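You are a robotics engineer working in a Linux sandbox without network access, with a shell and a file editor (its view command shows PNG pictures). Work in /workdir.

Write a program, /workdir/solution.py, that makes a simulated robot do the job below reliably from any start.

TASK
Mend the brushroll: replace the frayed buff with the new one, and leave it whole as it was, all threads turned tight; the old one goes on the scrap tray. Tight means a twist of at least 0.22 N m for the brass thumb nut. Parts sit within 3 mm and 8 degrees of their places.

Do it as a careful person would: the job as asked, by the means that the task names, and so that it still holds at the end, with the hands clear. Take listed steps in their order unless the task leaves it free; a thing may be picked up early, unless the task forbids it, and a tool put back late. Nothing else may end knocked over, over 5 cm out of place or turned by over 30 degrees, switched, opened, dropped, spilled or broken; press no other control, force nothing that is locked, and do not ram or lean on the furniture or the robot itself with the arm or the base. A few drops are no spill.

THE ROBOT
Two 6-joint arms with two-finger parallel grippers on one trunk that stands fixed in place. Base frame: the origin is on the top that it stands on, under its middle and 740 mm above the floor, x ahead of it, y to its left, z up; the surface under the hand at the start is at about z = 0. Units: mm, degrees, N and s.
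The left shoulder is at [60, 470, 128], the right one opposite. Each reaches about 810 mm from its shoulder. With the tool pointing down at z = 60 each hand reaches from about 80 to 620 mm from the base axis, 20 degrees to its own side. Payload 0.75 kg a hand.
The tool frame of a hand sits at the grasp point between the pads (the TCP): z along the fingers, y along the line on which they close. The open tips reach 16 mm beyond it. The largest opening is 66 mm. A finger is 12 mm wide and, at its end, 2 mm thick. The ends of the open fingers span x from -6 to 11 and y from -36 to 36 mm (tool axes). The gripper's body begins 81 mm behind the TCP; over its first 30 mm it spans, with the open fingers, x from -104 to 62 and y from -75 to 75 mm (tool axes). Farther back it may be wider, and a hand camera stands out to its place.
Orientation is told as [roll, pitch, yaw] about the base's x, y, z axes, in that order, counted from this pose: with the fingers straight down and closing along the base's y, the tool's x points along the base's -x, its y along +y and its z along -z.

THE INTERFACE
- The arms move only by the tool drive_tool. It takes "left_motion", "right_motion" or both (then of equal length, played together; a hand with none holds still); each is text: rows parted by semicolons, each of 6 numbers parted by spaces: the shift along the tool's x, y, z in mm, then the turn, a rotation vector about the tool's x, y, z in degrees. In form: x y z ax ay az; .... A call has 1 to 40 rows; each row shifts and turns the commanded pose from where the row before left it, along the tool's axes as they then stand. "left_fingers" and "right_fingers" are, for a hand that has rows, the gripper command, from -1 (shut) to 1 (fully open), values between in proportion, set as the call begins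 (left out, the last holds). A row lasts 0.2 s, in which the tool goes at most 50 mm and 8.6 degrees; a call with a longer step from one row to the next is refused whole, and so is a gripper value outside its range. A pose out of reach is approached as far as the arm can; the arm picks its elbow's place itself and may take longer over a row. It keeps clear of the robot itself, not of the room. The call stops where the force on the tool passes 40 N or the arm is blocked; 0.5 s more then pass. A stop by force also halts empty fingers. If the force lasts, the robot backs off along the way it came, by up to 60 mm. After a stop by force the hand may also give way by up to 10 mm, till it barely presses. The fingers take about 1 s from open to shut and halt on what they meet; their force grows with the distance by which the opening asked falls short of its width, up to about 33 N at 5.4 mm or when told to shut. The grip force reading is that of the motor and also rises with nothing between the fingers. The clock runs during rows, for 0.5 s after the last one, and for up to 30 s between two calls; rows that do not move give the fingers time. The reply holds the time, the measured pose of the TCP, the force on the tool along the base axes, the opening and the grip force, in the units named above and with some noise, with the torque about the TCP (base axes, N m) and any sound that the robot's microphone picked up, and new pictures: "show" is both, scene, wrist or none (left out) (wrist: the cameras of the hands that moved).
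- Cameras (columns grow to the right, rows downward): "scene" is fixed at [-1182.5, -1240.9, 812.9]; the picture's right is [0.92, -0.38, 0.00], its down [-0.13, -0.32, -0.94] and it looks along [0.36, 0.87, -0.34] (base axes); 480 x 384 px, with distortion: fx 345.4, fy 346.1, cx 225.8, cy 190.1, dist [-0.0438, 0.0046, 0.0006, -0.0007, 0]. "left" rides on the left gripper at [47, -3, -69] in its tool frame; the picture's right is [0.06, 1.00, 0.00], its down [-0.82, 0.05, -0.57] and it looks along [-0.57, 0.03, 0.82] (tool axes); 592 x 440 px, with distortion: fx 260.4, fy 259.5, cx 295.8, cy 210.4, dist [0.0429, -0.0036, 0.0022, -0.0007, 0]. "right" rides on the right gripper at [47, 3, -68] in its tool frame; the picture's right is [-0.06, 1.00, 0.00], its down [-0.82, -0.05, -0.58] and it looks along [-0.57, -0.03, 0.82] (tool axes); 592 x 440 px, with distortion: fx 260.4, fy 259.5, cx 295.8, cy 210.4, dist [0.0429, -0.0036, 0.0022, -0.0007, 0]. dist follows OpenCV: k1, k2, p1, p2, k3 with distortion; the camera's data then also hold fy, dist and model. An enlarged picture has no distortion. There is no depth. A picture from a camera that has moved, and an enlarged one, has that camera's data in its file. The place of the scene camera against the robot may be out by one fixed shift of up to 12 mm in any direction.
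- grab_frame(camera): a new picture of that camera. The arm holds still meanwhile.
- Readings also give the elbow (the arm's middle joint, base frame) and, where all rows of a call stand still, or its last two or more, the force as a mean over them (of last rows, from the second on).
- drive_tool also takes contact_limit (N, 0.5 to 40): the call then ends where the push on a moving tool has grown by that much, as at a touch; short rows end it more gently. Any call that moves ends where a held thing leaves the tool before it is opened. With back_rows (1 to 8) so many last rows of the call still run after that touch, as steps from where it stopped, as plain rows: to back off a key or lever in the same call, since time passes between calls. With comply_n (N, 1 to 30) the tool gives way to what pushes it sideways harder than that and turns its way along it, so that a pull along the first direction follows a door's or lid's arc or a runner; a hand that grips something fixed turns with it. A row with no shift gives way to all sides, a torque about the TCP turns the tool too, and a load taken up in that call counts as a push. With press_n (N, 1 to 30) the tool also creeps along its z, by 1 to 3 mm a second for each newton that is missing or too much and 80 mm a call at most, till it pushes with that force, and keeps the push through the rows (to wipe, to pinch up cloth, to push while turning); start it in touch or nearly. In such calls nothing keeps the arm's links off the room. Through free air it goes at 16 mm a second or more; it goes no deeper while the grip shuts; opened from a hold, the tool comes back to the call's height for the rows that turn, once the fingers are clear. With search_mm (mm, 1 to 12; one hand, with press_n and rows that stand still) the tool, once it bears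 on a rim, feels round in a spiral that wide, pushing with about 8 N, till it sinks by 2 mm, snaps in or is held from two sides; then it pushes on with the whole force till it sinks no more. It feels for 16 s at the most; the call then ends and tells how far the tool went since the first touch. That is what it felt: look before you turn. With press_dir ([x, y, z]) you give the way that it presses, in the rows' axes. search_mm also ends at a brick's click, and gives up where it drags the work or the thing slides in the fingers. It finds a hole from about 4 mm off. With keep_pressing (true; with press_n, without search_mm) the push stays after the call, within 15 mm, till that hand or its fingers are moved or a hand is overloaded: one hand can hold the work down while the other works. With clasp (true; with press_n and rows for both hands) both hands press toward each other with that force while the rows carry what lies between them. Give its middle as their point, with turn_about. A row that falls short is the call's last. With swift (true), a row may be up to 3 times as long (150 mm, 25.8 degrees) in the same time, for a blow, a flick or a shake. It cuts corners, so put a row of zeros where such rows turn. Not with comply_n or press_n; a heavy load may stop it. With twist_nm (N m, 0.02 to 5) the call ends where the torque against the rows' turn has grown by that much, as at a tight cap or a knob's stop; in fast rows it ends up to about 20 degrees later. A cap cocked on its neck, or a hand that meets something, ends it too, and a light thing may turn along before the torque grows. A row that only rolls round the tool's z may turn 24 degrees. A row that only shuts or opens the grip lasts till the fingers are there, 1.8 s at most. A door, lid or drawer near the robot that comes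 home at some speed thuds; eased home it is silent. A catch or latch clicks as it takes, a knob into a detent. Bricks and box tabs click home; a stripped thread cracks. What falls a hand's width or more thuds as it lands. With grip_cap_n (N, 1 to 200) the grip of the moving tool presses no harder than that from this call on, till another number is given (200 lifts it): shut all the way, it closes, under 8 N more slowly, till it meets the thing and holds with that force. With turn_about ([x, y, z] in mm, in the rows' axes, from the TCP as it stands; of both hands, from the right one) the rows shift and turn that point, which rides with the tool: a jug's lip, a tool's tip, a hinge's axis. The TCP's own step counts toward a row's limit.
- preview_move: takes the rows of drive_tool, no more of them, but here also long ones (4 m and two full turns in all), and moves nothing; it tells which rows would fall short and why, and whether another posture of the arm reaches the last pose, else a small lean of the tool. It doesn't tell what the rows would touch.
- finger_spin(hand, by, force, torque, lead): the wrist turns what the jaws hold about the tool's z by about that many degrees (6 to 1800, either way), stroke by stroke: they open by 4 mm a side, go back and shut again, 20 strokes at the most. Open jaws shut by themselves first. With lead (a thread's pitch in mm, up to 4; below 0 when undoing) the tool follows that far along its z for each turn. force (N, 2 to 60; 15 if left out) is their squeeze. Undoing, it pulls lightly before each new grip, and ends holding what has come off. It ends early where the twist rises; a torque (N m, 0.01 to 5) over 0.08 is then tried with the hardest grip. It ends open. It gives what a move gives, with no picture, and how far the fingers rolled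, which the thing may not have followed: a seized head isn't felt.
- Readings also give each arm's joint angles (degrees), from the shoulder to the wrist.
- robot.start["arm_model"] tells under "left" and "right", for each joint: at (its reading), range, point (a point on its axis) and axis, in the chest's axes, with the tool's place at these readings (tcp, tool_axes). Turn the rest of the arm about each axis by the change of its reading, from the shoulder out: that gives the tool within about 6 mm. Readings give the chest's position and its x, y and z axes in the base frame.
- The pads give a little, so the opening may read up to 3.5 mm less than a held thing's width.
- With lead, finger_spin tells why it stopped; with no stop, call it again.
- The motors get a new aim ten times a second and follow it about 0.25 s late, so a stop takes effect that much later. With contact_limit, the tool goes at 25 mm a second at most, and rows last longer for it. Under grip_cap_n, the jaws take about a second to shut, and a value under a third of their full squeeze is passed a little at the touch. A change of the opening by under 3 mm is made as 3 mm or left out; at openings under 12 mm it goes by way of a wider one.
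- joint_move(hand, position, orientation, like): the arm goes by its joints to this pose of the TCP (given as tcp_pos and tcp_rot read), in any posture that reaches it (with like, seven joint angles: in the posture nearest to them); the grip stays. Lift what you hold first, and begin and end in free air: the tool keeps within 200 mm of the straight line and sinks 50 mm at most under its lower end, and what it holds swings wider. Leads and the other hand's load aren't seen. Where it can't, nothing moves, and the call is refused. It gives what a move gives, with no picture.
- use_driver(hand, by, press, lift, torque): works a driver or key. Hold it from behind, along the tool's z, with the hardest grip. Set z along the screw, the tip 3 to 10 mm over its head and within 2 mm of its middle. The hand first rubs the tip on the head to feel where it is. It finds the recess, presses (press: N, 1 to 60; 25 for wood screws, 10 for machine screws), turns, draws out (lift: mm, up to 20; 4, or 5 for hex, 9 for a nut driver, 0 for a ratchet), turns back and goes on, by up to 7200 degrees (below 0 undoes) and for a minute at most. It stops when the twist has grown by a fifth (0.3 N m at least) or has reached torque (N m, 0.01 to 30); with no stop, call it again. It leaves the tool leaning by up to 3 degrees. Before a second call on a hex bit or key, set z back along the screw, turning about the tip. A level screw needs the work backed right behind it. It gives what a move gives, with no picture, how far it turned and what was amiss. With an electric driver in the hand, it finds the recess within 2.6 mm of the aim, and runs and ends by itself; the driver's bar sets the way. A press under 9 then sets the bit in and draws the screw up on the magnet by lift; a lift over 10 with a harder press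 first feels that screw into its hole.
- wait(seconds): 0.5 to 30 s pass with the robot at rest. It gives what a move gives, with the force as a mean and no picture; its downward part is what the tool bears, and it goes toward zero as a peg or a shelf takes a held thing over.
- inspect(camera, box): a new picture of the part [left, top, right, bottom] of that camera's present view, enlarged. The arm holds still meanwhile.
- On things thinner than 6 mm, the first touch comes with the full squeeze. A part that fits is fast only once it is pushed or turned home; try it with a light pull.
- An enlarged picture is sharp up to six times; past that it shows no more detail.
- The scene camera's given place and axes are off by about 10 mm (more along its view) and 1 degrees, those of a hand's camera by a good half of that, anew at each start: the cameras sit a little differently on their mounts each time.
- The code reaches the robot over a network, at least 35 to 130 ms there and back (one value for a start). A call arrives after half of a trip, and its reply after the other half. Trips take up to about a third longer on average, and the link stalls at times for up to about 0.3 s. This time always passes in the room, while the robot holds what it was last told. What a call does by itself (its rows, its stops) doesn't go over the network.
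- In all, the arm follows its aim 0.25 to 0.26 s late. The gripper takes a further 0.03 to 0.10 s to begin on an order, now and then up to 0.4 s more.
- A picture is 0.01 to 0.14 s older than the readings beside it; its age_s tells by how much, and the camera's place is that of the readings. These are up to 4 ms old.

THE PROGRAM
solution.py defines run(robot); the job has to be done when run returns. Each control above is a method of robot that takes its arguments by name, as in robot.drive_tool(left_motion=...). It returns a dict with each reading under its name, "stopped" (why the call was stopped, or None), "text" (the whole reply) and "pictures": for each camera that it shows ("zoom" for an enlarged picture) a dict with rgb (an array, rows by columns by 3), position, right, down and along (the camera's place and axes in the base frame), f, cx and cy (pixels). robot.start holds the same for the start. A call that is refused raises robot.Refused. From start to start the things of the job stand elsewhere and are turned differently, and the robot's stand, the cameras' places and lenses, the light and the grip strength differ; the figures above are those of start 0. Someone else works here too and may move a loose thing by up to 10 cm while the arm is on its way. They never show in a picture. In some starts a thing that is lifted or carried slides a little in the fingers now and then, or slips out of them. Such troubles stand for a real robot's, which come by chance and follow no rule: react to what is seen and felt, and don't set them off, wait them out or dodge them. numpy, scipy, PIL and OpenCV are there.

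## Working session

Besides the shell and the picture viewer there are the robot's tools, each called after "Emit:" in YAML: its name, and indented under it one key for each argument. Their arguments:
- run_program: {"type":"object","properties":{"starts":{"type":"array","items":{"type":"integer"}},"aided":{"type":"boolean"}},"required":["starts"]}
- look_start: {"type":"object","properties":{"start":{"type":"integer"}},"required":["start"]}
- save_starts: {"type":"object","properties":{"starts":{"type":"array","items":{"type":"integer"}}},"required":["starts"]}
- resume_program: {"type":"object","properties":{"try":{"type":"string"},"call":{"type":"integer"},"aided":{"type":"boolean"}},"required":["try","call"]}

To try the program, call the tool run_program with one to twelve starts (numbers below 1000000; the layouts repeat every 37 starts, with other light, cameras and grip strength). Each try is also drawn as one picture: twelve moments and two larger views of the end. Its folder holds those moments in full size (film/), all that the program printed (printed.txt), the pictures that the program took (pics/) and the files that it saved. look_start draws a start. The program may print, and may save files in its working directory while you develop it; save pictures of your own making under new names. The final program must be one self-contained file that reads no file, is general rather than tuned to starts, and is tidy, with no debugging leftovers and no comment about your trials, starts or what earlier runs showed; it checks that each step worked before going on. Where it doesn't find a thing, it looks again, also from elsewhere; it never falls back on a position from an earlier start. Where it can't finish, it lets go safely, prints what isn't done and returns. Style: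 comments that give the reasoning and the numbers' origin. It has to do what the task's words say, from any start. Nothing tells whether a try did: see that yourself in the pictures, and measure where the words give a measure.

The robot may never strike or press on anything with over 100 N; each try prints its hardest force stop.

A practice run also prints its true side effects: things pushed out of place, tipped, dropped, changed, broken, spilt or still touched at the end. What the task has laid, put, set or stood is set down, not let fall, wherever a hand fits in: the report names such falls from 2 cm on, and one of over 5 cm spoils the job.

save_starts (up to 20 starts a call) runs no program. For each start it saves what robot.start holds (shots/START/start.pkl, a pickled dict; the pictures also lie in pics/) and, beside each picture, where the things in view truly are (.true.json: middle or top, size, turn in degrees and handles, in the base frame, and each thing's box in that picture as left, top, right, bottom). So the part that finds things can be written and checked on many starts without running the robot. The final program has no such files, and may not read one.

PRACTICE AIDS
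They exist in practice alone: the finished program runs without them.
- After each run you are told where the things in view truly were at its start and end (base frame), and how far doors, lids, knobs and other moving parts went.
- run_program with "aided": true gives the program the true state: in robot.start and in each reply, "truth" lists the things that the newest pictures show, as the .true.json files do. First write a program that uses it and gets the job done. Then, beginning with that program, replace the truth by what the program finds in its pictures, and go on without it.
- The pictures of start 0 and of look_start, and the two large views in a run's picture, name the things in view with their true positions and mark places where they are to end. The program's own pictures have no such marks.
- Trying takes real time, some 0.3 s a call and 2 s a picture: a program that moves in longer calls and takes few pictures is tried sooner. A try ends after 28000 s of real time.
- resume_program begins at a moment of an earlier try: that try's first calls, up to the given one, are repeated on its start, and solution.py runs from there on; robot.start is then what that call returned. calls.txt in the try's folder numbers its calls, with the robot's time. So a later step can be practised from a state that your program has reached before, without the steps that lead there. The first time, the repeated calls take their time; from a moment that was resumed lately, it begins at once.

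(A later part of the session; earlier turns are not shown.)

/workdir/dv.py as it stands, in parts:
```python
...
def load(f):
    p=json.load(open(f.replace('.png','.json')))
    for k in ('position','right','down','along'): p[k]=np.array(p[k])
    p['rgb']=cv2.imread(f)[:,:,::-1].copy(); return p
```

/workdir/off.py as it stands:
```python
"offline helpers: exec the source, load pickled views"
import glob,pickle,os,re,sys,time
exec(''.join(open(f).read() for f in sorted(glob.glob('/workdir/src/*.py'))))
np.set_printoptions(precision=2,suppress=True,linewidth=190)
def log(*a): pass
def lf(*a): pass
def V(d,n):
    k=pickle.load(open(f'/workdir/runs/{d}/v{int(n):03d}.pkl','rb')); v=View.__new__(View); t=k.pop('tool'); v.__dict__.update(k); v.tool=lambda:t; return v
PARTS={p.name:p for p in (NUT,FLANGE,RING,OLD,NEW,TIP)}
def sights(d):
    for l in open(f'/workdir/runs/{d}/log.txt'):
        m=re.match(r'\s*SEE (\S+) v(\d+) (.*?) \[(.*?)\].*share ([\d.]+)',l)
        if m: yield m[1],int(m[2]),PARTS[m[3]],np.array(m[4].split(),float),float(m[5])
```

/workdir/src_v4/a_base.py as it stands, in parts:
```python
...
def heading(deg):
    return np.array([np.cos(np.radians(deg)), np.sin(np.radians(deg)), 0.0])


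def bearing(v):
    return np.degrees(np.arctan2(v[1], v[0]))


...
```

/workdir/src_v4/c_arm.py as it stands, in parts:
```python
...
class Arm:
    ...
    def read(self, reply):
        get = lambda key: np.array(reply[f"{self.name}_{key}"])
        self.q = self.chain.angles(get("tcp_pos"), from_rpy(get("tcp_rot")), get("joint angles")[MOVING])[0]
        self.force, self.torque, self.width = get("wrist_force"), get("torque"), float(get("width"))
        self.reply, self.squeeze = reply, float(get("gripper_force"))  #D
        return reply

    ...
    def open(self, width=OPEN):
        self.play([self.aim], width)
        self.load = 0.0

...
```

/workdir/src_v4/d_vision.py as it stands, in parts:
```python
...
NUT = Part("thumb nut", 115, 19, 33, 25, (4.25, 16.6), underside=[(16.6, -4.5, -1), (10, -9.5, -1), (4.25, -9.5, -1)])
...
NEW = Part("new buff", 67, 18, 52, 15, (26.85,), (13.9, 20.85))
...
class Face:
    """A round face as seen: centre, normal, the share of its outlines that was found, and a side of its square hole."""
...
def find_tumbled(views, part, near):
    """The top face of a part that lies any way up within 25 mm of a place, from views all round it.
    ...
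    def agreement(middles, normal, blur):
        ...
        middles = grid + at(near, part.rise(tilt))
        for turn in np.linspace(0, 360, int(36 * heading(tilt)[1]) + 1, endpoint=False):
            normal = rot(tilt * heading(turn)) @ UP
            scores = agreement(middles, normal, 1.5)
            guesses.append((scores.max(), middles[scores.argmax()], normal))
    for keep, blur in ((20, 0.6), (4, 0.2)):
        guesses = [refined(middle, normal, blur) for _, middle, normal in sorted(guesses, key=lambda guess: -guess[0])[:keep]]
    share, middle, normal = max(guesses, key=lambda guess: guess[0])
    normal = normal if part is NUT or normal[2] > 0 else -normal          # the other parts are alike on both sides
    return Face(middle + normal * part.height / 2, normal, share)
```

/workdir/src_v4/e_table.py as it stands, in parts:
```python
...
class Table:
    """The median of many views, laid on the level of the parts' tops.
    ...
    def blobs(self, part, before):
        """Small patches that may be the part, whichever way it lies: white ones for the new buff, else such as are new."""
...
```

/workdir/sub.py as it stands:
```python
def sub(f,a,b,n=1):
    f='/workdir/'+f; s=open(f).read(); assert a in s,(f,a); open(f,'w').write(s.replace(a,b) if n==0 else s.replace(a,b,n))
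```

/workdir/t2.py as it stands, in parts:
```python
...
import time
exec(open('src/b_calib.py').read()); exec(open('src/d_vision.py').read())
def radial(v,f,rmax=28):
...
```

```bash
cd /workdir && ./lg 038_start29 "TRUE\|glide\|STOPPED\|TEXT\|sight" | head -40; ./lg 038_start14 "TRUE\|glide\|STOPPED\|TEXT" | head -50
```

```text
calib 0.17041220668372614 1920 [ 1.56 0.4 -0.28 -1.83 -1.33 -0.56 -9.1 4.58 2.23 -0.04 -0.04 -0.07] [-1.31 -0.25 0.03 1.15 2.7 -0.59 -0.65 1.74 -8.07 
stand [266. -20. 0.] tray [ 224. -216. 0.]
at foot [268. -22. 0.] None False 04:59:05
 SEE aslant v022 new buff [318.8 -471.8 30.8] n [-0.08 -0.73 0.68] share 0.24 score 0.00 y0 side 0.0
outlines [ 320. -468. 18.] [ 218. -202. 18.] [ 242. -246. 18.] blobs [ 312. -462. 33.8] [ 216. -230. 33.8] [ 252. -266. 33.8] [ 264. -216. 33.8]
 SEE aslant v033 new buff [318.0 -471.7 30.9] n [-0.18 -0.73 0.66] share 0.23 score 0.00 y0 side 0.0
 SEE aslant v041 new buff [185.4 -196.3 36.3] n [-0.89 0.18 0.41] share 0.26 score 0.00 y0 side 0.0
 SEE aslant v049 new buff [184.4 -201.8 34.7] n [-0.91 0.16 0.39] share 0.27 score 0.00 y0 side 0.0
 SEE aslant v057 new buff [268.4 -242.6 44.7] n [ 0.93 -0.29 0.24] share 0.32 score 0.00 y0 side 0.0
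 SEE aslant v065 new buff [269.2 -229.3 34.0] n [-0.95 0.24 0.19] share 0.32 score 0.00 y0 side 0.0
calib 0.16760701977162176 2112 [ 1.52 0.36 -0.16 -1.84 -1.41 -0.59 -8.96 4.78 1.97 -0. -0.07 -0.08] [-1.32 -0.18 -0.08 1.13 2.74 -0.62 -0.58 1.62 -7.9
stand [268. -20. 0.] tray [ 224. -216. 0.]
outlines [ 322. -462. 18.] [ 248. -206. 18.] blobs [404. 588. 33.8] [ 226. -218. 33.8] [ 310. -462. 33.8] [320. 552. 33.8] [456. 564. 33.8]
 SEE aslant v091 new buff [411.7 600.3 17.7] n [-0.25 0.08 0.96] share 0.24 score 0.00 y0 side 0.0
 SEE aslant v098 new buff [298.6 579.0 28.6] n [-0.02 0.04 1. ] share 0.35 score 0.00 y0 side 0.0
 SEE aslant v106 new buff [483.1 534.9 32.4] n [ 0.9 -0.05 0.43] share 0.67 score 0.00 y0 side 0.0
 SEE aslant v114 new buff [515.1 533.6 48.5] n [ 0.83 -0.02 0.56] share 0.70 score 0.00 y0 side 0.0
turn up 1350.4880403289335 [507.62 533.74 53.52] [ 0. 0. -1.45] 40 -16.11420807894956
 settled 8 [ 0.25 -1.08 1.7 ]
MISHAP the fingers met something beside the new buff
 SEE aslant v122 new buff [513.7 525.3 10.3] n [ 0.87 -0.04 0.49] share 0.89 score 0.00 y0 side 0.0
turn up 1506.1442247470668 [505.86 525.65 15.85] [ 0. 0. -2.56] 40 -20.693275003171635
 settled 11 [ 8.74 1.51 28.28]
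MISHAP the fingers met something beside the new buff
 SEE aslant v130 new buff [512.4 528.8 12.9] n [ 0.87 -0.04 0.48] share 0.89 score 0.00 y0 side 0.0
turn up 1486.1821577433943 [504.52 529.22 18.58] [ 0. 0. -2.75] 40 -21.146279791258337
 settled 11 [ 8.21 1.17 25.88]
MISHAP the fingers met something beside the new buff
 SEE aslant v138 new buff [516.7 525.7 4.8] n [ 0.88 -0.04 0.48] share 0.89 score 0.00 y0 side 0.0
turn up 1552.7493202464743 [508.85 526.07 10.47] [ 0. 0. -2.85] 40 -21.21632158410867
 settled 11 [ 9.49 -1.43 34.44]
MISHAP the fingers met something beside the new buff
 SEE aslant v146 new buff [512.5 528.9 12.6] n [ 0.88 -0.04 0.48] share 0.89 score 0.00 y0 side 0.0
turn up 1488.8309133388857 [504.61 529.26 18.27] [ 0. 0. -2.72] 40 -21.28285197803882
 settled 11 [ 1.9 0.93 26.65]
MISHAP the fingers met something beside the new buff
 SEE aslant v154 new buff [512.8 528.7 11.5] n [ 0.88 -0.04 0.48] share 0.88 score 0.00 y0 side 0.0
turn up 1496.1543259684468 [504.95 529.1 17.2 ] [ 0. 0. -2.82] 40 -21.462948990936383
 settled 11 [ 5.57 -0.2 27.1 ]
MISHAP the fingers met something beside the new buff
calib 0.14568669292987224 4533 [-0.96 -0.33 0.69 3.19 -0.86 -1.45 -0.36 2.6 -3.46 -0.22 -0.07 0.01] [-0.78 -0.74 0.27 1.93 -0.03 2.67 2.62 -4.76 -7.25
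stand [200. -20. 0.] tray [ 346. -276. 0.]
at foot [200. -20. 0.] None False 04:59:16
 SEE sight v020 new buff [355.4 -560.3 16.2] n [0.23 0.13 0.96] share 0.17 score 0.28 y0 side -7.8
 SEE sight v021 new buff [355.7 -563.3 13.9] n [0.13 0.04 0.99] share 0.18 score 0.25 y0 side -8.4
 SEE aslant v022 new buff [345.8 -563.7 27.5] n [-0.07 -0.64 0.76] share 0.23 score 0.00 y0 side 0.0
outlines [ 344. -560. 18.] [ 348. -250. 18.] [ 342. -300. 18.] blobs [ 336. -554. 33.8] [ 332. -308. 33.8] [ 378. -288. 33.8] [ 440. -122. 33.8]
 SEE sight v031 new buff [355.5 -560.7 14.7] n [0.19 0. 0.98] share 0.19 score 0.28 y0 side -8.1
 SEE sight v032 new buff [355.9 -563.2 8.3] n [ 0. -0.04 1. ] share 0.18 score 0.26 y0 side -7.2
 SEE aslant v033 new buff [355.6 -559.8 16.4] n [ 0.08 -0.16 0.98] share 0.23 score 0.00 y0 side 0.0
 SEE sight v039 new buff [345.9 -238.0 12.3] n [0.05 0.02 1. ] share 0.12 score 0.27 y0 side -13.7
 SEE sight v040 new buff [346.6 -241.0 20.4] n [0.13 0.01 0.99] share 0.15 score 0.26 y0 side 5.8
 SEE aslant v041 new buff [370.5 -231.9 47.3] n [0.77 0.57 0.28] share 0.30 score 0.00 y0 side 0.0
 SEE sight v047 new buff [343.6 -309.8 24.4] n [-0.12 0. 0.99] share 0.13 score 0.25 y0 side 44.9
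 SEE sight v048 new buff [339.3 -309.0 23.9] n [0.03 0.15 0.99] share 0.12 score 0.25 y0 side -3.2
 SEE aslant v049 new buff [365.5 -333.7 30.5] n [ 0.69 -0.69 0.21] share 0.29 score 0.00 y0 side 0.0
 SEE sight v055 new buff [383.7 -284.0 29.2] n [0.02 0.19 0.98] share 0.17 score 0.21 y0 side -2.2
 SEE sight v056 new buff [386.5 -281.9 21.3] n [-0.01 0. 1. ] share 0.16 score 0.21 y0 side -2.8
 SEE aslant v057 new buff [395.3 -309.4 28.0] n [ 0.68 -0.72 0.13] share 0.35 score 0.00 y0 side 0.0
 SEE sight v062 new buff [455.7 -123.4 13.6] n [0.01 0.09 1. ] share 0.05 score 0.06 y0 side -38.4
 SEE sight v063 new buff [459.2 -123.2 20.6] n [-0. 0. 1.] share 0.05 score 0.09 y0 side 35.0
 SEE aslant v064 new buff [427.8 -97.9 46.3] n [ 0.93 -0.07 0.36] share 0.45 score 0.00 y0 side 0.0
 SEE sight v070 new buff [205.9 -7.3 86.2] n [ 0.02 -0.02 1. ] share 0.18 score 0.36 y1 side 31.0
 SEE sight v070 new buff [204.9 -16.3 97.7] n [0.04 0.05 1. ] share 0.31 score 0.38 y1 side -19.6
 SEE sight v070 new buff [200.1 -20.7 103.0] n [-0. 0.03 1. ] share 0.44 score 0.45 y1 side -16.5
 SEE sight v070 new buff [199.8 -20.9 107.5] n [-0.17 0.01 0.99] share 0.39 score 0.46 y1 side 30.1
 SEE sight v070 new buff [199.1 -22.1 117.3] n [-0.06 0.01 1. ] share 0.31 score 0.38 y1 side -37.5
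 SEE sight v070 new buff [197.5 -29.8 132.9] n [ 0.05 -0.01 1. ] share 0.28 score 0.37 y1 side -9.0
 SEE sight v070 new buff [197.7 -30.1 134.3] n [0.07 0.02 1. ] share 0.32 score 0.40 y1 side -8.7
 SEE sight v070 new buff [196.0 -31.7 149.9] n [0.04 0.06 1. ] share 0.28 score 0.35 y1 side -9.6
 SEE sight v071 new buff [204.6 -3.6 88.4] n [ 0.03 -0.09 1. ] share 0.27 score 0.32 y1 side -14.6
 SEE sight v071 new buff [204.4 -5.7 93.4] n [-0.08 -0.04 1. ] share 0.33 score 0.34 y1 side 8.5
 SEE sight v071 new buff [204.3 -6.1 95.0] n [-0.03 -0.12 0.99] share 0.25 score 0.33 y1 side 9.3
 SEE sight v071 new buff [199.8 -21.0 104.5] n [ 0.01 -0.16 0.99] share 0.32 score 0.33 y0 side -9.6
 SEE sight v071 new buff [198.1 -18.1 125.5] n [-0.09 0.01 1. ] share 0.31 score 0.26 y1 side -16.5
 SEE sight v071 new buff [199.8 -32.7 136.7] n [-0.01 0.03 1. ] share 0.36 score 0.28 y1 side -11.2
 SEE sight v071 new buff [199.7 -32.9 136.6] n [0.01 0.03 1. ] share 0.34 score 0.26 y1 side -11.0
 SEE sight v071 new buff [196.4 -31.6 152.5] n [0.01 0.01 1. ] share 0.42 score 0.27 y0 side -2.0
calib 0.14604073453173377 4253 [-0.98 -0.4 0.72 3.17 -0.81 -1.4 -0.39 2.55 -3.23 -0.22 -0.08 0.01] [-0.74 -0.64 0.13 1.9 0.01 2.67 2.66 -4.82 -7.24 -0
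stand [200. -20. 0.] tray [ 346. -276. 0.]
outlines [ 344. -560. 18.] [322. 480. 18.] blobs [416. 494. 33.8] [338. 456. 33.8] [ 350. -552. 33.8] [328. 516. 33.8] [344. 362. 33.8] [332. 572. 33.
 SEE sight v088 new buff [310.4 481.9 15.5] n [ 0.01 -0.01 1. ] share 0.29 score 0.42 y0 side 4.5
 SEE sight v089 new buff [312.1 482.0 15.7] n [ 0.01 -0.01 1. ] share 0.32 score 0.43 y0 side 14.5
 SEE aslant v090 new buff [308.2 481.3 28.4] n [-0.04 -0.09 0.99] share 0.33 score 0.00 y0 side 0.0
 SEE sight v096 new buff [421.8 510.4 9.1] n [-0. 0.02 1. ] share 0.37 score 0.38 y0 side 1.8
 SEE sight v097 new buff [422.4 512.7 8.2] n [-0.01 -0.01 1. ] share 0.42 score 0.40 y0 side -3.3
 SEE aslant v098 new buff [419.6 505.0 22.9] n [-0.25 -0.11 0.96] share 0.25 score 0.00 y0 side 0.0
 SEE sight v104 new buff [346.8 457.0 31.0] n [0.07 0. 1. ] share 0.12 score 0.09 y0 side -2.7
 SEE sight v105 new buff [316.7 470.6 21.7] n [-0.01 0. 1. ] share 0.11 score 0.10 y0 side 38.8
 SEE aslant v106 new buff [308.6 481.5 28.7] n [-0.04 -0.07 1. ] share 0.32 score 0.00 y0 side 0.0
```

```bash
cd /workdir && cat > t12.py <<'E'
exec(open('off.py').read())
ims=[]
for d,ns in (('038_start12',range(1,17)),('038_start14',range(1,17)),('038_start29',range(1,17)),('037_start29',range(1,31))):
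    vs=[V(d,n) for n in ns]
    T=Table(vs,34)
    im=np.clip(np.exp(T.colour)*[150,115,80],0,255).astype(np.uint8); im[~T.seen]=0
    im[T.paper]=im[T.paper]//2+np.array([0,0,60],np.uint8)
    for k,p in enumerate(T.blobs(NEW,None)):
        u=(int((p[1]+700)/2),int((p[0]+100)/2)); cv2.circle(im,u,13,(255,0,0),1); cv2.putText(im,str(k),u,0,.5,(0,255,0),1)
    ims.append(im)
cv2.imwrite('m1.png',np.vstack(ims)[...,::-1])
E
python t12.py
```

```text
(no output)
```

View /workdir/m1.png

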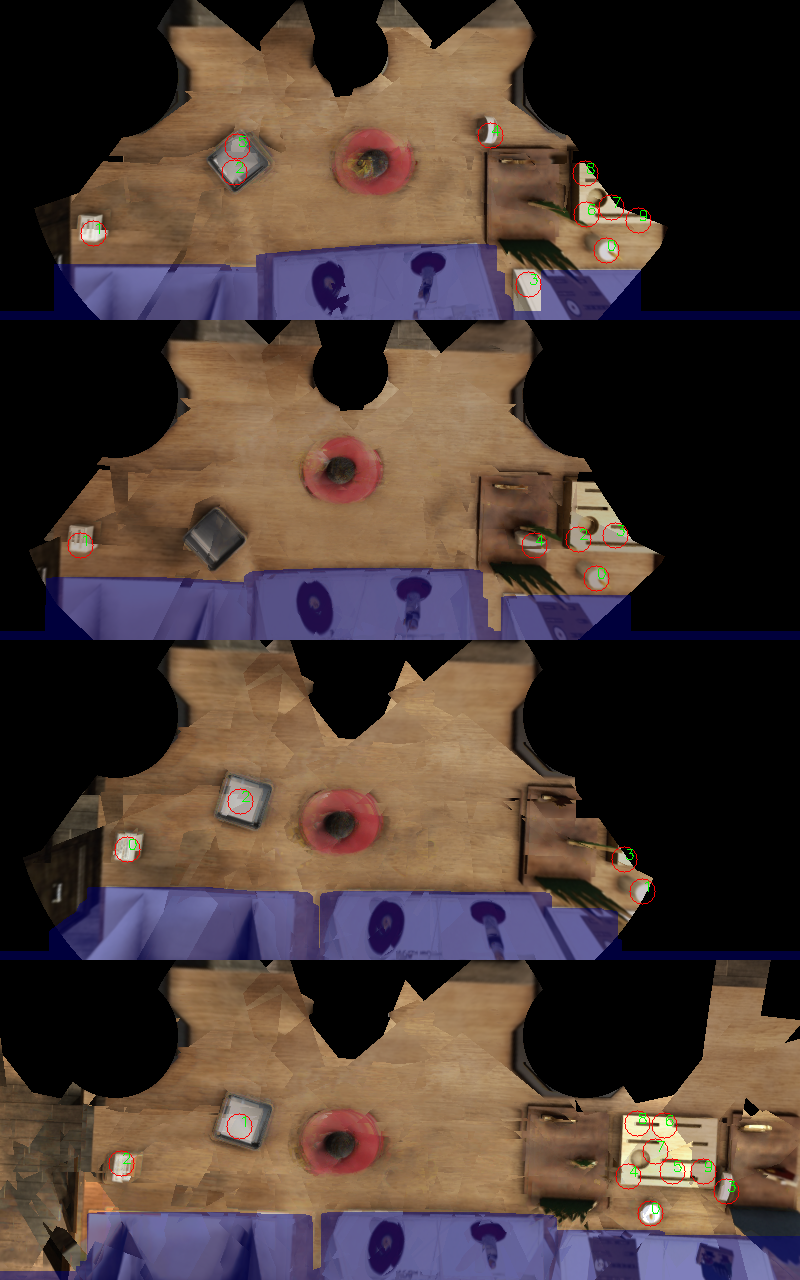

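```bash
cd /workdir && python - <<'E'
from sub import sub
sub('src/d_vision.py','''    normal = normal if part is NUT or normal[2] > 0 else -normal          # the other parts are alike on both sides
    return Face(middle + normal * part.height / 2, normal, share)''','''    normal = normal if part is NUT or normal[2] > 0 else -normal          # the other parts are alike on both sides
    # Seen edge on, a disc also fits long straight edges; but these fit as well when it is slid along them.
    slid = middle + np.outer([-0.6, 0.6], part.width * heading(bearing(normal) + 90))
    face = Face(middle + normal * part.height / 2, normal, share - max(0, *(agreement(m[None], normal, 0.6)[0] for m in slid))); face.score = share; return face  #D
    return Face(middle + normal * part.height / 2, normal, share - max(0, *(agreement(m[None], normal, 0.6)[0] for m in slid)))''')
E
cat > t13.py <<'E'
exec(open('off.py').read())
for d in sys.argv[1:]:
    S=list(sights(d)); done=0
    for k,(tag,n,part,c,share) in enumerate(S):
        if tag=='aslant' and share>0.33:
            nxt=S[k+1][1] if k+1<len(S) else n+6
            vs=[]
            for m in range(n,min(n+6,nxt)):
                try: v=V(d,m)
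                except Exception: break
                if not v.dist.any(): vs.append(v)
            f=find_tumbled(vs,part,c); print(d,n,len(vs),share,f.centre,f.normal,'raw %.2f net %.2f'%(f.score,f.share),flush=True); done+=1
            if done>7: break
E
time python t13.py 038_start14 038_start12 038_start29
```

```text
038_start14 57 5 0.35 [ 395.45 -309.2    27.94] [ 0.68 -0.72  0.13] raw 0.35 net 0.07
038_start14 64 6 0.45 [430.16 -79.44  33.21] [ 0.93 -0.08  0.36] raw 0.46 net 0.25
038_start14 114 6 0.34 [308.09 481.86  28.85] [-0.02 -0.1   1.  ] raw 0.34 net 0.34
038_start14 122 6 0.73 [338.22 357.1   43.31] [0.99 0.1  0.06] raw 0.73 net 0.73
038_start14 130 6 0.67 [338.16 357.15  43.31] [1.   0.09 0.03] raw 0.67 net 0.67
038_start14 138 6 0.88 [186.64 134.44  26.89] [ 0.34 -0.94  0.  ] raw 0.88 net 0.88
038_start12 49 6 0.39 [ 491.69 -295.22  -13.42] [ 0.9  -0.01  0.43] raw 0.53 net 0.06
038_start12 57 6 0.4 [ 489.25 -548.54   33.58] [0.86 0.03 0.51] raw 0.37 net 0.10
038_start12 73 6 0.6 [ 434.8  -102.68   18.95] [0.95 0.09 0.31] raw 0.58 net 0.07
038_start12 81 6 0.44 [431.91 -47.02  21.91] [ 0.91 -0.02  0.41] raw 0.48 net 0.25
038_start12 166 6 0.57 [484.51 415.21  27.3 ] [ 0.92 -0.07  0.4 ] raw 0.62 net 0.22
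038_start12 174 6 0.64 [509.98 454.92  19.65] [ 0.87 -0.01  0.49] raw 0.85 net 0.28
038_start12 182 6 0.87 [508.98 454.06  21.65] [ 0.87 -0.01  0.5 ] raw 0.87 net 0.26
038_start12 190 6 0.87 [508.75 454.7   22.22] [ 0.87 -0.01  0.5 ] raw 0.86 net 0.25
038_start29 98 6 0.35 [298.57 579.02  28.56] [-0.02  0.04  1.  ] raw 0.35 net 0.33
038_start29 106 6 0.67 [482.56 530.29  33.08] [ 0.9  -0.04  0.43] raw 0.67 net 0.27
038_start29 114 6 0.7 [514.88 533.55  48.75] [ 0.83 -0.02  0.56] raw 0.70 net 0.40
038_start29 122 6 0.89 [513.86 525.27  10.07] [ 0.87 -0.04  0.49] raw 0.89 net 0.26
038_start29 130 6 0.89 [512.37 528.76  12.91] [ 0.88 -0.04  0.48] raw 0.89 net 0.25
038_start29 138 6 0.89 [512.51 528.94  12.62] [ 0.87 -0.04  0.49] raw 0.89 net 0.24
038_start29 146 6 0.89 [514.67 527.24   8.47] [ 0.88 -0.04  0.48] raw 0.89 net 0.24
038_start29 154 6 0.88 [512.86 528.74  11.5 ] [ 0.88 -0.04  0.48] raw 0.89 net 0.25
real	4m54.989s
user	4m46.322s
sys	0m23.578s
```

```bash
cd /workdir && ls shots | head -50 | tr '\n' ' '; ls shots/12 shots/12/pics; python - <<'E'
import json,glob
for s in (12,29):
    seen={}
    for f in glob.glob(f'/workdir/shots/{s}/**/*.true.json',recursive=True):
        d=json.load(open(f))
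        for t in (d if isinstance(d,list) else d.get('things',[])):
            seen[t['name']]={k:v for k,v in t.items() if k not in('name','box')}
    for k,v in seen.items(): print(s,k,v)
E
ls runs/038_start12 | grep -v pkl; tail -5 runs/038_start12/printed.txt
```

```text
0 1 10 11 12 13 14 15 16 17 18 19 2 20 21 22 23 24 25 26 27 28 29 3 30 31 32 33 34 35 36 4 5 6 7 8 9 shots/12:
pics
start.pkl

shots/12/pics:
000_left.json
000_left.png
000_left.true.json
000_right.json
000_right.png
000_right.true.json
000_scene.json
000_scene.png
000_scene.true.json
12 brushroll stand {'centre': [220.0, 49.0, 65.0], 'size': [144.0, 144.0, 130.0], 'yaw': -108.0, 'tilt': 0, 'foot_top_z': [0.0, 130.0]}
12 black bristle ring {'centre': [220.0, 49.0, 58.0], 'size': [53.0, 53.0, 18.0], 'yaw': -108.0, 'tilt': 0, 'foot_top_z': [49.0, 67.0]}
12 buff {'centre': [152.0, 276.0, 27.0], 'size': [53.0, 53.0, 18.0], 'yaw': 176.0, 'tilt': 90, 'foot_top_z': [-3.0, 57.0]}
12 tan bristle ring {'centre': [220.0, 49.0, 94.0], 'size': [53.0, 53.0, 18.0], 'yaw': -108.0, 'tilt': 0, 'foot_top_z': [85.0, 103.0]}
12 clamping flange {'centre': [220.0, 49.0, 109.0], 'size': [41.0, 41.0, 12.0], 'yaw': -108.0, 'tilt': 0, 'foot_top_z': [103.0, 115.0]}
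12 brass thumb nut {'centre': [220.0, 49.0, 124.0], 'size': [34.0, 34.0, 19.0], 'yaw': -108.0, 'tilt': 0, 'foot_top_z': [115.0, 134.0]}
12 frayed buff {'centre': [220.0, 49.0, 76.0], 'size': [53.0, 53.0, 18.0], 'yaw': -108.0, 'tilt': 0, 'foot_top_z': [67.0, 85.0]}
12 scrap tray {'centre': [222.0, -227.0, 12.0], 'size': [100.0, 100.0, 24.0], 'yaw': 130.0, 'tilt': 0, 'foot_top_z': [0.0, 24.0]}
12 brushroll leaflet {'centre': [516.0, 67.0, 133.0], 'size': [420.0, 193.0, 265.0], 'yaw': -84.0, 'tilt': 0, 'foot_top_z': [0.0, 265.0]}
12 moose cut-out {'centre': [215.0, 335.0, 41.0], 'size': [59.0, 6.0, 69.0], 'yaw': -89.0, 'tilt': 0, 'foot_top_z': [6.0, 75.0]}
12 fir cut-out {'centre': [299.0, 389.0, 59.0], 'size': [50.0, 6.0, 106.0], 'yaw': -89.0, 'tilt': 0, 'foot_top_z': [6.0, 112.0]}
12 forest cut-out {'centre': [384.0, 360.0, 58.0], 'size': [108.0, 6.0, 104.0], 'yaw': -89.0, 'tilt': 0, 'foot_top_z': [6.0, 110.0]}
12 gift box leaflet {'centre': [561.0, -384.0, 133.0], 'size': [420.0, 193.0, 265.0], 'yaw': 91.0, 'tilt': 0, 'foot_top_z': [0.0, 265.0]}
12 green gift box right front ear {'centre': [692.0, -153.0, 2.0], 'handles': [[696.0, -131.0, 2.0]], 'moves': 'turns', 'axis': [1.0, 0.01, 0.0], 'pivot': [691.0, -183.0, 2.0], 'now': -0.0, 'shut_open': [90.0, 0.0]}
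29 brushroll stand {'centre': [270.0, -20.0, 65.0], 'size': [144.0, 144.0, 130.0], 'yaw': -157.0, 'tilt': 0, 'foot_top_z': [0.0, 130.0]}
29 black bristle ring {'centre': [270.0, -20.0, 58.0], 'size': [53.0, 53.0, 18.0], 'yaw': -157.0, 'tilt': 0, 'foot_top_z': [49.0, 67.0]}
29 buff {'centre': [343.0, 752.0, 27.0], 'size': [53.0, 53.0, 18.0], 'yaw': -11.0, 'tilt': 90, 'foot_top_z': [-10.0, 64.0]}
29 tan bristle ring {'centre': [270.0, -20.0, 94.0], 'size': [53.0, 53.0, 18.0], 'yaw': -157.0, 'tilt': 0, 'foot_top_z': [85.0, 103.0]}
29 clamping flange {'centre': [270.0, -20.0, 109.0], 'size': [41.0, 41.0, 12.0], 'yaw': -157.0, 'tilt': 0, 'foot_top_z': [103.0, 115.0]}
29 brass thumb nut {'centre': [270.0, -20.0, 124.0], 'size': [34.0, 34.0, 19.0], 'yaw': -157.0, 'tilt': 0, 'foot_top_z': [115.0, 134.0]}
29 frayed buff {'centre': [270.0, -20.0, 76.0], 'size': [53.0, 53.0, 18.0], 'yaw': -157.0, 'tilt': 0, 'foot_top_z': [67.0, 85.0]}
29 scrap tray {'centre': [229.0, -213.0, 12.0], 'size': [100.0, 100.0, 24.0], 'yaw': -107.0, 'tilt': 0, 'foot_top_z': [0.0, 24.0]}
29 gift box leaflet {'centre': [530.0, -314.0, 133.0], 'size': [420.0, 193.0, 265.0], 'yaw': 88.0, 'tilt': 0, 'foot_top_z': [0.0, 265.0]}
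29 brushroll leaflet {'centre': [527.0, 181.0, 133.0], 'size': [420.0, 193.0, 265.0], 'yaw': -90.0, 'tilt': 0, 'foot_top_z': [0.0, 265.0]}
29 shortbread {'centre': [329.0, -463.0, 10.0], 'size': [58.0, 36.0, 20.0], 'yaw': -7.0, 'tilt': 0, 'foot_top_z': [0.0, 20.0]}
29 green gift box right side {'centre': [667.0, -192.0, 2.0], 'moves': 'turns', 'axis': [0.03, 1.0, 0.0], 'pivot': [691.0, -192.0, 2.0], 'now': 0.0, 'shut_open': [90.0, 0.0]}
29 green gift box right front ear {'centre': [670.0, -89.0, 2.0], 'handles': [[675.0, -67.0, 2.0]], 'moves': 'turns', 'axis': [1.0, -0.03, 0.0], 'pivot': [669.0, -118.0, 2.0], 'now': -0.0, 'shut_open': [90.0, 0.0]}
29 moose cut-out {'centre': [213.0, 419.0, 41.0], 'size': [59.0, 6.0, 69.0], 'yaw': -92.0, 'tilt': 0, 'foot_top_z': [6.0, 75.0]}
calls.txt
film
film.png
log.txt
pics
printed.txt
solution.py
the fingers met something beside the new buff.
the fingers met something beside the new buff.
the fingers met something beside the new buff.
the fingers met something beside the new buff.
Stopped: the new buff could not be put ready. Not done: new buff ready.
```

View /workdir/start0/pics/000_scene.png

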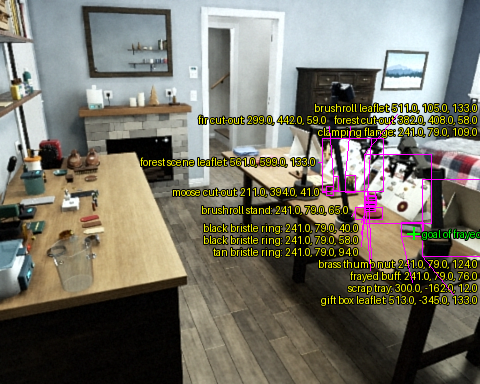

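```bash
cd /workdir && for d in runs/03[0-3]_* runs/038_start{0,2,9,14,23,24,27,35}; do grep -H STOPPED $d/log.txt | grep -v "left the tool\|twist\|torque" | sed 's/ lag \[[^]]*\]//' | cut -c6-210 | head -5; done; ./lg 038_start9 "glide\|TEXT\|sight" | head -70
```

```text
031_start69/log.txt:STOPPED c55 t=107 l [186.2 170.6 67.3] [1.9 0.1 13.0] F [-0.6 -0.1 6.2] Tz -0.03 w 52.8 22.5 stopped in row 5 (left hand): the force on the tool passed its limit at 41 N (the readings a
031_start69/log.txt:STOPPED c56 t=109 l [187.3 165.5 67.5] [1.5 0.1 13.0] F [1.1 -5.4 3.1] Tz -0.03 w 52.8 22.9 stopped in row 5 (left hand): the force on the tool passed its limit at 45 N (the readings ar
031_start69/log.txt:STOPPED c57 t=111 l [187.9 163.3 67.2] [1.4 0.1 13.1] F [-0.9 -2.8 4.5] Tz -0.04 w 52.8 23.0 stopped in row 5 (left hand): the force on the tool passed its limit at 47 N (the readings a
031_start69/log.txt:STOPPED c58 t=112 l [188.1 162.8 67.0] [1.5 0.1 13.0] F [-0.5 -0.8 6.3] Tz -0.02 w 52.8 22.3 stopped in row 5 (left hand): the force on the tool passed its limit at 45 N (the readings a
031_start69/log.txt:STOPPED c59 t=114 l [190.5 155.0 67.8] [0.3 -0.0 13.0] F [3.4 -8.8 -0.2] Tz 0.03 w 52.8 22.5 stopped in row 5 (left hand): the force on the tool passed its limit at 47 N (the readings a
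032_start0/log.txt:STOPPED c56 t=116 l [255.2 169.2 20.7] [-0.1 -29.8 -102.3] F [-0.6 -0.2 0.2] Tz -0.02 w 26.3 0.1 stopped in row 1 (left hand): the force on the tool passed its limit at 40 N (the reading
038_start9/log.txt:STOPPED c54 t=134 l [216.8 94.9 21.8] [0.1 -30.1 -95.0] F [0.4 -0.7 0.6] Tz -0.02 w 42.1 0.9 stopped in row 1 (left hand): the force on the tool passed its limit at 40 N (the readings ar
038_start9/log.txt:STOPPED c114 t=300 l [219.4 129.3 19.8] [-0.0 -29.3 -95.7] F [0.3 0.1 0.1] Tz -0.08 w 44.8 17.3 stopped in row 31 (left hand): the force on the tool passed its limit at 40 N (the reading
038_start24/log.txt:STOPPED c52 t=131 l [271.7 228.1 22.0] [0.5 -30.3 -88.2] F [-2.6 2.9 5.0] Tz 0.01 w 53.3 20.1 stopped in row 1 (left hand): the force on the tool passed its limit at 40 N (the readings 
 TRUE brushroll stand [215.0, 5.0, 66.0] -66.0 1
 TRUE buff [221.0, 84.0, 11.0] -86.0 5
 TRUE tan bristle ring [215.0, 4.0, 95.0] -66.0 1
 TRUE clamping flange [215.0, 4.0, 110.0] -66.0 1
 TRUE brass thumb nut [215.0, 4.0, 126.0] -66.0 1
 TRUE frayed buff [215.0, 5.0, 77.0] -66.0 1
 TRUE scrap tray [314.0, -220.0, 12.0] -49.0 0
calib 0.16085837141441078 2906 [ 2.15 0.85 -0.3 -6.05 0.05 -0.31 2.66 -3.22 -0.65 -0.36 0.13 0.1 ] [ 0.41 0.56 -1.17 -1.16 2.18 4.31 -2.64 -2.78 4.18 
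stand [212. 8. 0.] tray [ 312. -220. 0.]
at foot [212. 10. 0.] [218. 90. 0.] 80.22468448052632 04:58:51
 settled 2 [-1.46 0.22 -0.38]
 TRUE brushroll stand [220.0, -27.0, 78.0] -63.0 13
 TRUE buff [218.0, 65.0, 9.0] -82.0 1
 TRUE tan bristle ring [221.0, -33.0, 107.0] -63.0 13
 TRUE clamping flange [221.0, -37.0, 121.0] -63.0 13
 TRUE brass thumb nut [222.0, -40.0, 137.0] -63.0 13
 TRUE frayed buff [221.0, -30.0, 89.0] -63.0 13
STOPPED c54 t=134 l [216.8 94.9 21.8] [0.1 -30.1 -95.0] F [0.4 -0.7 0.6] Tz -0.02 w 42.1 0.9 stopped in row 1 (left hand): the force on the tool passe
pinched c54 t=134 l [216.8 94.9 21.8] [0.1 -30.1 -95.0] F [0.4 -0.7 0.6] Tz -0.02 w 42.1 0.9 stopped in row 1 (left hand): the force on the tool passe
 TRUE brushroll stand [218.0, -23.0, 74.0] -63.0 9
 TRUE buff [219.0, 64.0, 9.0] -83.0 0
 TRUE tan bristle ring [217.0, -27.0, 103.0] -63.0 9
 TRUE clamping flange [217.0, -30.0, 118.0] -63.0 9
 TRUE brass thumb nut [216.0, -32.0, 133.0] -63.0 9
 TRUE frayed buff [217.0, -25.0, 85.0] -63.0 9
STOPPED c55 t=138 l [219.7 105.5 19.2] [0.3 -29.3 -94.8] F [-0.5 0.5 -0.5] Tz -0.05 w 0.0 25.9 stopped in row 13 (left hand): the held thing left the 
at foot [216. -10. 0.] [216. 68. 0.] 78.0 04:59:46
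 settled 0 [-1.24 0.29 -1. ]
 TRUE brass thumb nut [217.0, -32.0, 133.0] -63.0 9
 TRUE brushroll stand [218.0, -21.0, 73.0] -63.0 7
 TRUE buff [219.0, 65.0, 7.0] -83.0 1
 TRUE tan bristle ring [217.0, -25.0, 102.0] -63.0 7
 TRUE clamping flange [217.0, -27.0, 117.0] -63.0 7
 TRUE brass thumb nut [217.0, -29.0, 132.0] -63.0 7
 TRUE frayed buff [218.0, -23.0, 84.0] -63.0 7
 TRUE brushroll stand [218.0, -22.0, 73.0] -64.0 8
 TRUE buff [227.0, 63.0, 8.0] -99.0 0
 TRUE tan bristle ring [218.0, -25.0, 102.0] -64.0 8
 TRUE clamping flange [217.0, -28.0, 117.0] -64.0 8
 TRUE brass thumb nut [217.0, -29.0, 132.0] -64.0 8
 TRUE frayed buff [218.0, -23.0, 84.0] -64.0 8
 TRUE brushroll stand [218.0, -23.0, 74.0] -64.0 9
 TRUE buff [227.0, 63.0, 9.0] -100.0 0
 TRUE tan bristle ring [217.0, -27.0, 103.0] -64.0 9
 TRUE clamping flange [217.0, -30.0, 118.0] -64.0 9
 TRUE brass thumb nut [217.0, -32.0, 133.0] -64.0 9
 TRUE frayed buff [218.0, -25.0, 85.0] -64.0 9
at foot [216. -12. 0.] [224. 64. 0.] 76.4198926981712 05:00:23
 settled 0 [ 0.25 -0.29 0.53]
pinched c86 t=216 l [224.2 71.4 20.0] [0.0 -29.8 -96.1] F [0.1 5.1 2.2] Tz -0.12 w 45.9 17.1 
 TRUE brushroll stand [215.0, -13.0, 74.0] -61.0 8
 TRUE buff [222.0, 78.0, 11.0] -100.0 4
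 TRUE tan bristle ring [215.0, -18.0, 103.0] -61.0 8
 TRUE clamping flange [215.0, -20.0, 117.0] -61.0 8
 TRUE brass thumb nut [215.0, -22.0, 133.0] -61.0 8
 TRUE frayed buff [215.0, -15.0, 85.0] -61.0 8
 TRUE brushroll stand [217.0, 3.0, 74.0] -62.0 8
 TRUE buff [223.0, 99.0, 12.0] -100.0 8
 TRUE tan bristle ring [217.0, -1.0, 103.0] -62.0 8
 TRUE clamping flange [217.0, -3.0, 117.0] -62.0 8
 TRUE brass thumb nut [217.0, -5.0, 133.0] -62.0 8
 TRUE frayed buff [217.0, 2.0, 85.0] -62.0 8
 TRUE brushroll stand [217.0, 4.0, 73.0] -63.0 8
 TRUE buff [226.0, 104.0, 12.0] -100.0 8
 TRUE tan bristle ring [217.0, 0.0, 102.0] -63.0 8
 TRUE clamping flange [216.0, -2.0, 117.0] -64.0 8
 TRUE brass thumb nut [216.0, -4.0, 132.0] -63.0 8
 TRUE frayed buff [217.0, 3.0, 84.0] -63.0 8
pulled c89 t=240 l [223.7 112.6 24.0] [-0.6 -29.8 -96.7] F [0.1 -6.6 -5.3] Tz 0.01 w 44.6 18.2 
 TRUE brushroll stand [217.0, 4.0, 73.0] -64.0 8
```

```bash
cd /workdir && ./lg 038_start9 "glide\|TEXT\|sight\|TRUE tan\|TRUE clamp\|TRUE brass\|TRUE fray\|TRUE scrap" | sed -n 26,90p
```

```text
 TRUE buff [222.0, 78.0, 11.0] -100.0 4
 TRUE brushroll stand [217.0, 3.0, 74.0] -62.0 8
 TRUE buff [223.0, 99.0, 12.0] -100.0 8
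 TRUE brushroll stand [217.0, 4.0, 73.0] -63.0 8
 TRUE buff [226.0, 104.0, 12.0] -100.0 8
pulled c89 t=240 l [223.7 112.6 24.0] [-0.6 -29.8 -96.7] F [0.1 -6.6 -5.3] Tz 0.01 w 44.6 18.2 
 TRUE brushroll stand [217.0, 4.0, 73.0] -64.0 8
 TRUE buff [226.0, 104.0, 12.0] -99.0 7
 TRUE brushroll stand [217.0, 4.0, 73.0] -63.0 8
at foot [214. 16. 0.] [222. 108. 0.] 92.34717104492157 05:02:18
 settled 1 [-0.47 -0.55 -0.53]
pinched c113 t=293 l [223.0 115.1 20.8] [-0.0 -30.0 -94.7] F [-0.2 1.4 0.9] Tz 0.03 w 46.7 12.4 
 TRUE brushroll stand [215.0, 12.0, 65.0] -61.0 0
 TRUE buff [223.0, 128.0, 11.0] -79.0 0
STOPPED c114 t=300 l [219.4 129.3 19.8] [-0.0 -29.3 -95.7] F [0.3 0.1 0.1] Tz -0.08 w 44.8 17.3 stopped in row 31 (left hand): the force on the tool p
 TRUE buff [225.0, 12.0, 234.0] -172.0 29
 TRUE buff [217.0, 18.0, 234.0] -52.0 29
 TRUE buff [215.0, 7.0, 231.0] 68.0 29
at foot [212. 16. 0.] [104. 0. 0.] 109.17875251164945 05:03:23
 TRUE buff [293.0, 243.0, 262.0] 19.0 29
 TRUE buff [263.0, 126.0, 244.0] 19.0 29
 TRUE buff [147.0, 142.0, 251.0] 19.0 29
 TRUE buff [143.0, 248.0, 193.0] -19.0 39
 TRUE buff [228.0, 203.0, 182.0] -67.0 24
 TRUE buff [219.0, 131.0, 185.0] -13.0 14
 TRUE buff [195.0, 167.0, 213.0] 61.0 41
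 TRUE buff [217.0, 63.0, 254.0] -85.0 29
 TRUE buff [221.0, 370.0, 272.0] 23.0 28
calib 0.16804430649848032 2604 [ 2.27 0.86 -0.36 -6.1 0.03 -0.22 2.5 -3.14 -0.36 -0.34 0.17 0.09] [ 0.4 0.55 -1.19 -1.18 2.25 4.33 -2.46 -2.8 4.18 0.1
stand [212. 14. 0.] tray [ 312. -220. 0.]
 TRUE buff [221.0, 370.0, 272.0] 23.0 29
 SEE aslant v050 new buff [119.1 -2.3 19.7] n [-0.98 0.13 0.17] share 0.25 score 0.00 y0 side 0.0
outlines blobs [412. -56. 33.8] [396. -2. 33.8] [ 314. -226. 33.8]
 SEE aslant v060 new buff [411.4 -28.4 43.6] n [0.96 0.01 0.29] share 0.40 score 0.00 y0 side 0.0
 SEE aslant v068 new buff [417.6 23.7 30.0] n [0.96 0.04 0.29] share 0.39 score 0.00 y0 side 0.0
 SEE aslant v076 new buff [279.9 -250.8 37.2] n [-0.72 -0.59 0.37] share 0.29 score 0.00 y0 side 0.0
 TRUE buff [220.0, 8.0, 163.0] -47.0 29
 TRUE buff [211.0, 34.0, 155.0] -46.0 30
 TRUE buff [292.0, 244.0, 260.0] 24.0 29
 TRUE buff [266.0, 128.0, 244.0] 24.0 29
 TRUE buff [148.0, 144.0, 249.0] 25.0 29
 TRUE buff [144.0, 247.0, 194.0] -13.0 39
 TRUE buff [227.0, 203.0, 181.0] -61.0 24
 TRUE buff [218.0, 131.0, 185.0] -8.0 14
 TRUE buff [195.0, 168.0, 213.0] 67.0 41
 TRUE buff [218.0, 64.0, 254.0] -85.0 30
 TRUE buff [221.0, 370.0, 272.0] 23.0 29
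 TRUE buff [221.0, 370.0, 271.0] 23.0 29
calib 0.16991173032477236 2683 [ 2.17 0.81 -0.39 -6.08 0.1 -0.3 2.49 -3.16 -0.03 -0.33 0.17 0.09] [ 0.37 0.62 -1.21 -1.17 2.2 4.29 -2.35 -2.91 3.72 0.
stand [212. 14. 0.] tray [ 312. -220. 0.]
outlines [ 380. -468. 18.] blobs [ 378. -452. 33.8] [410. 580. 33.8] [334. 550. 33.8] [448. 420. 33.8] [456. 556. 33.8] [286. 536. 33.8]
 SEE aslant v102 new buff [377.6 -497.3 23.4] n [-0.13 -0.99 0.03] share 0.25 score 0.00 y0 side 0.0
 TRUE buff [406.0, 572.0, 156.0] 43.0 27
 TRUE buff [378.0, 563.0, 151.0] 43.0 23
 TRUE buff [378.0, 562.0, 151.0] 43.0 23
 TRUE buff [391.0, 650.0, 183.0] -57.0 21
 TRUE buff [374.0, 673.0, 181.0] -49.0 21
 TRUE buff [301.0, 595.0, 183.0] 12.0 23
 TRUE buff [329.0, 492.0, 184.0] 72.0 23
 TRUE buff [393.0, 469.0, 186.0] 109.0 24
 SEE aslant v110 new buff [448.1 565.7 40.8] n [ 0.93 -0.08 0.35] share 0.22 score 0.00 y0 side 0.0
 TRUE buff [330.0, 540.0, 152.0] 41.0 23
 TRUE buff [303.0, 532.0, 151.0] 41.0 22
 TRUE buff [399.0, 617.0, 184.0] -107.0 22
 TRUE buff [301.0, 642.0, 182.0] -50.0 22
```

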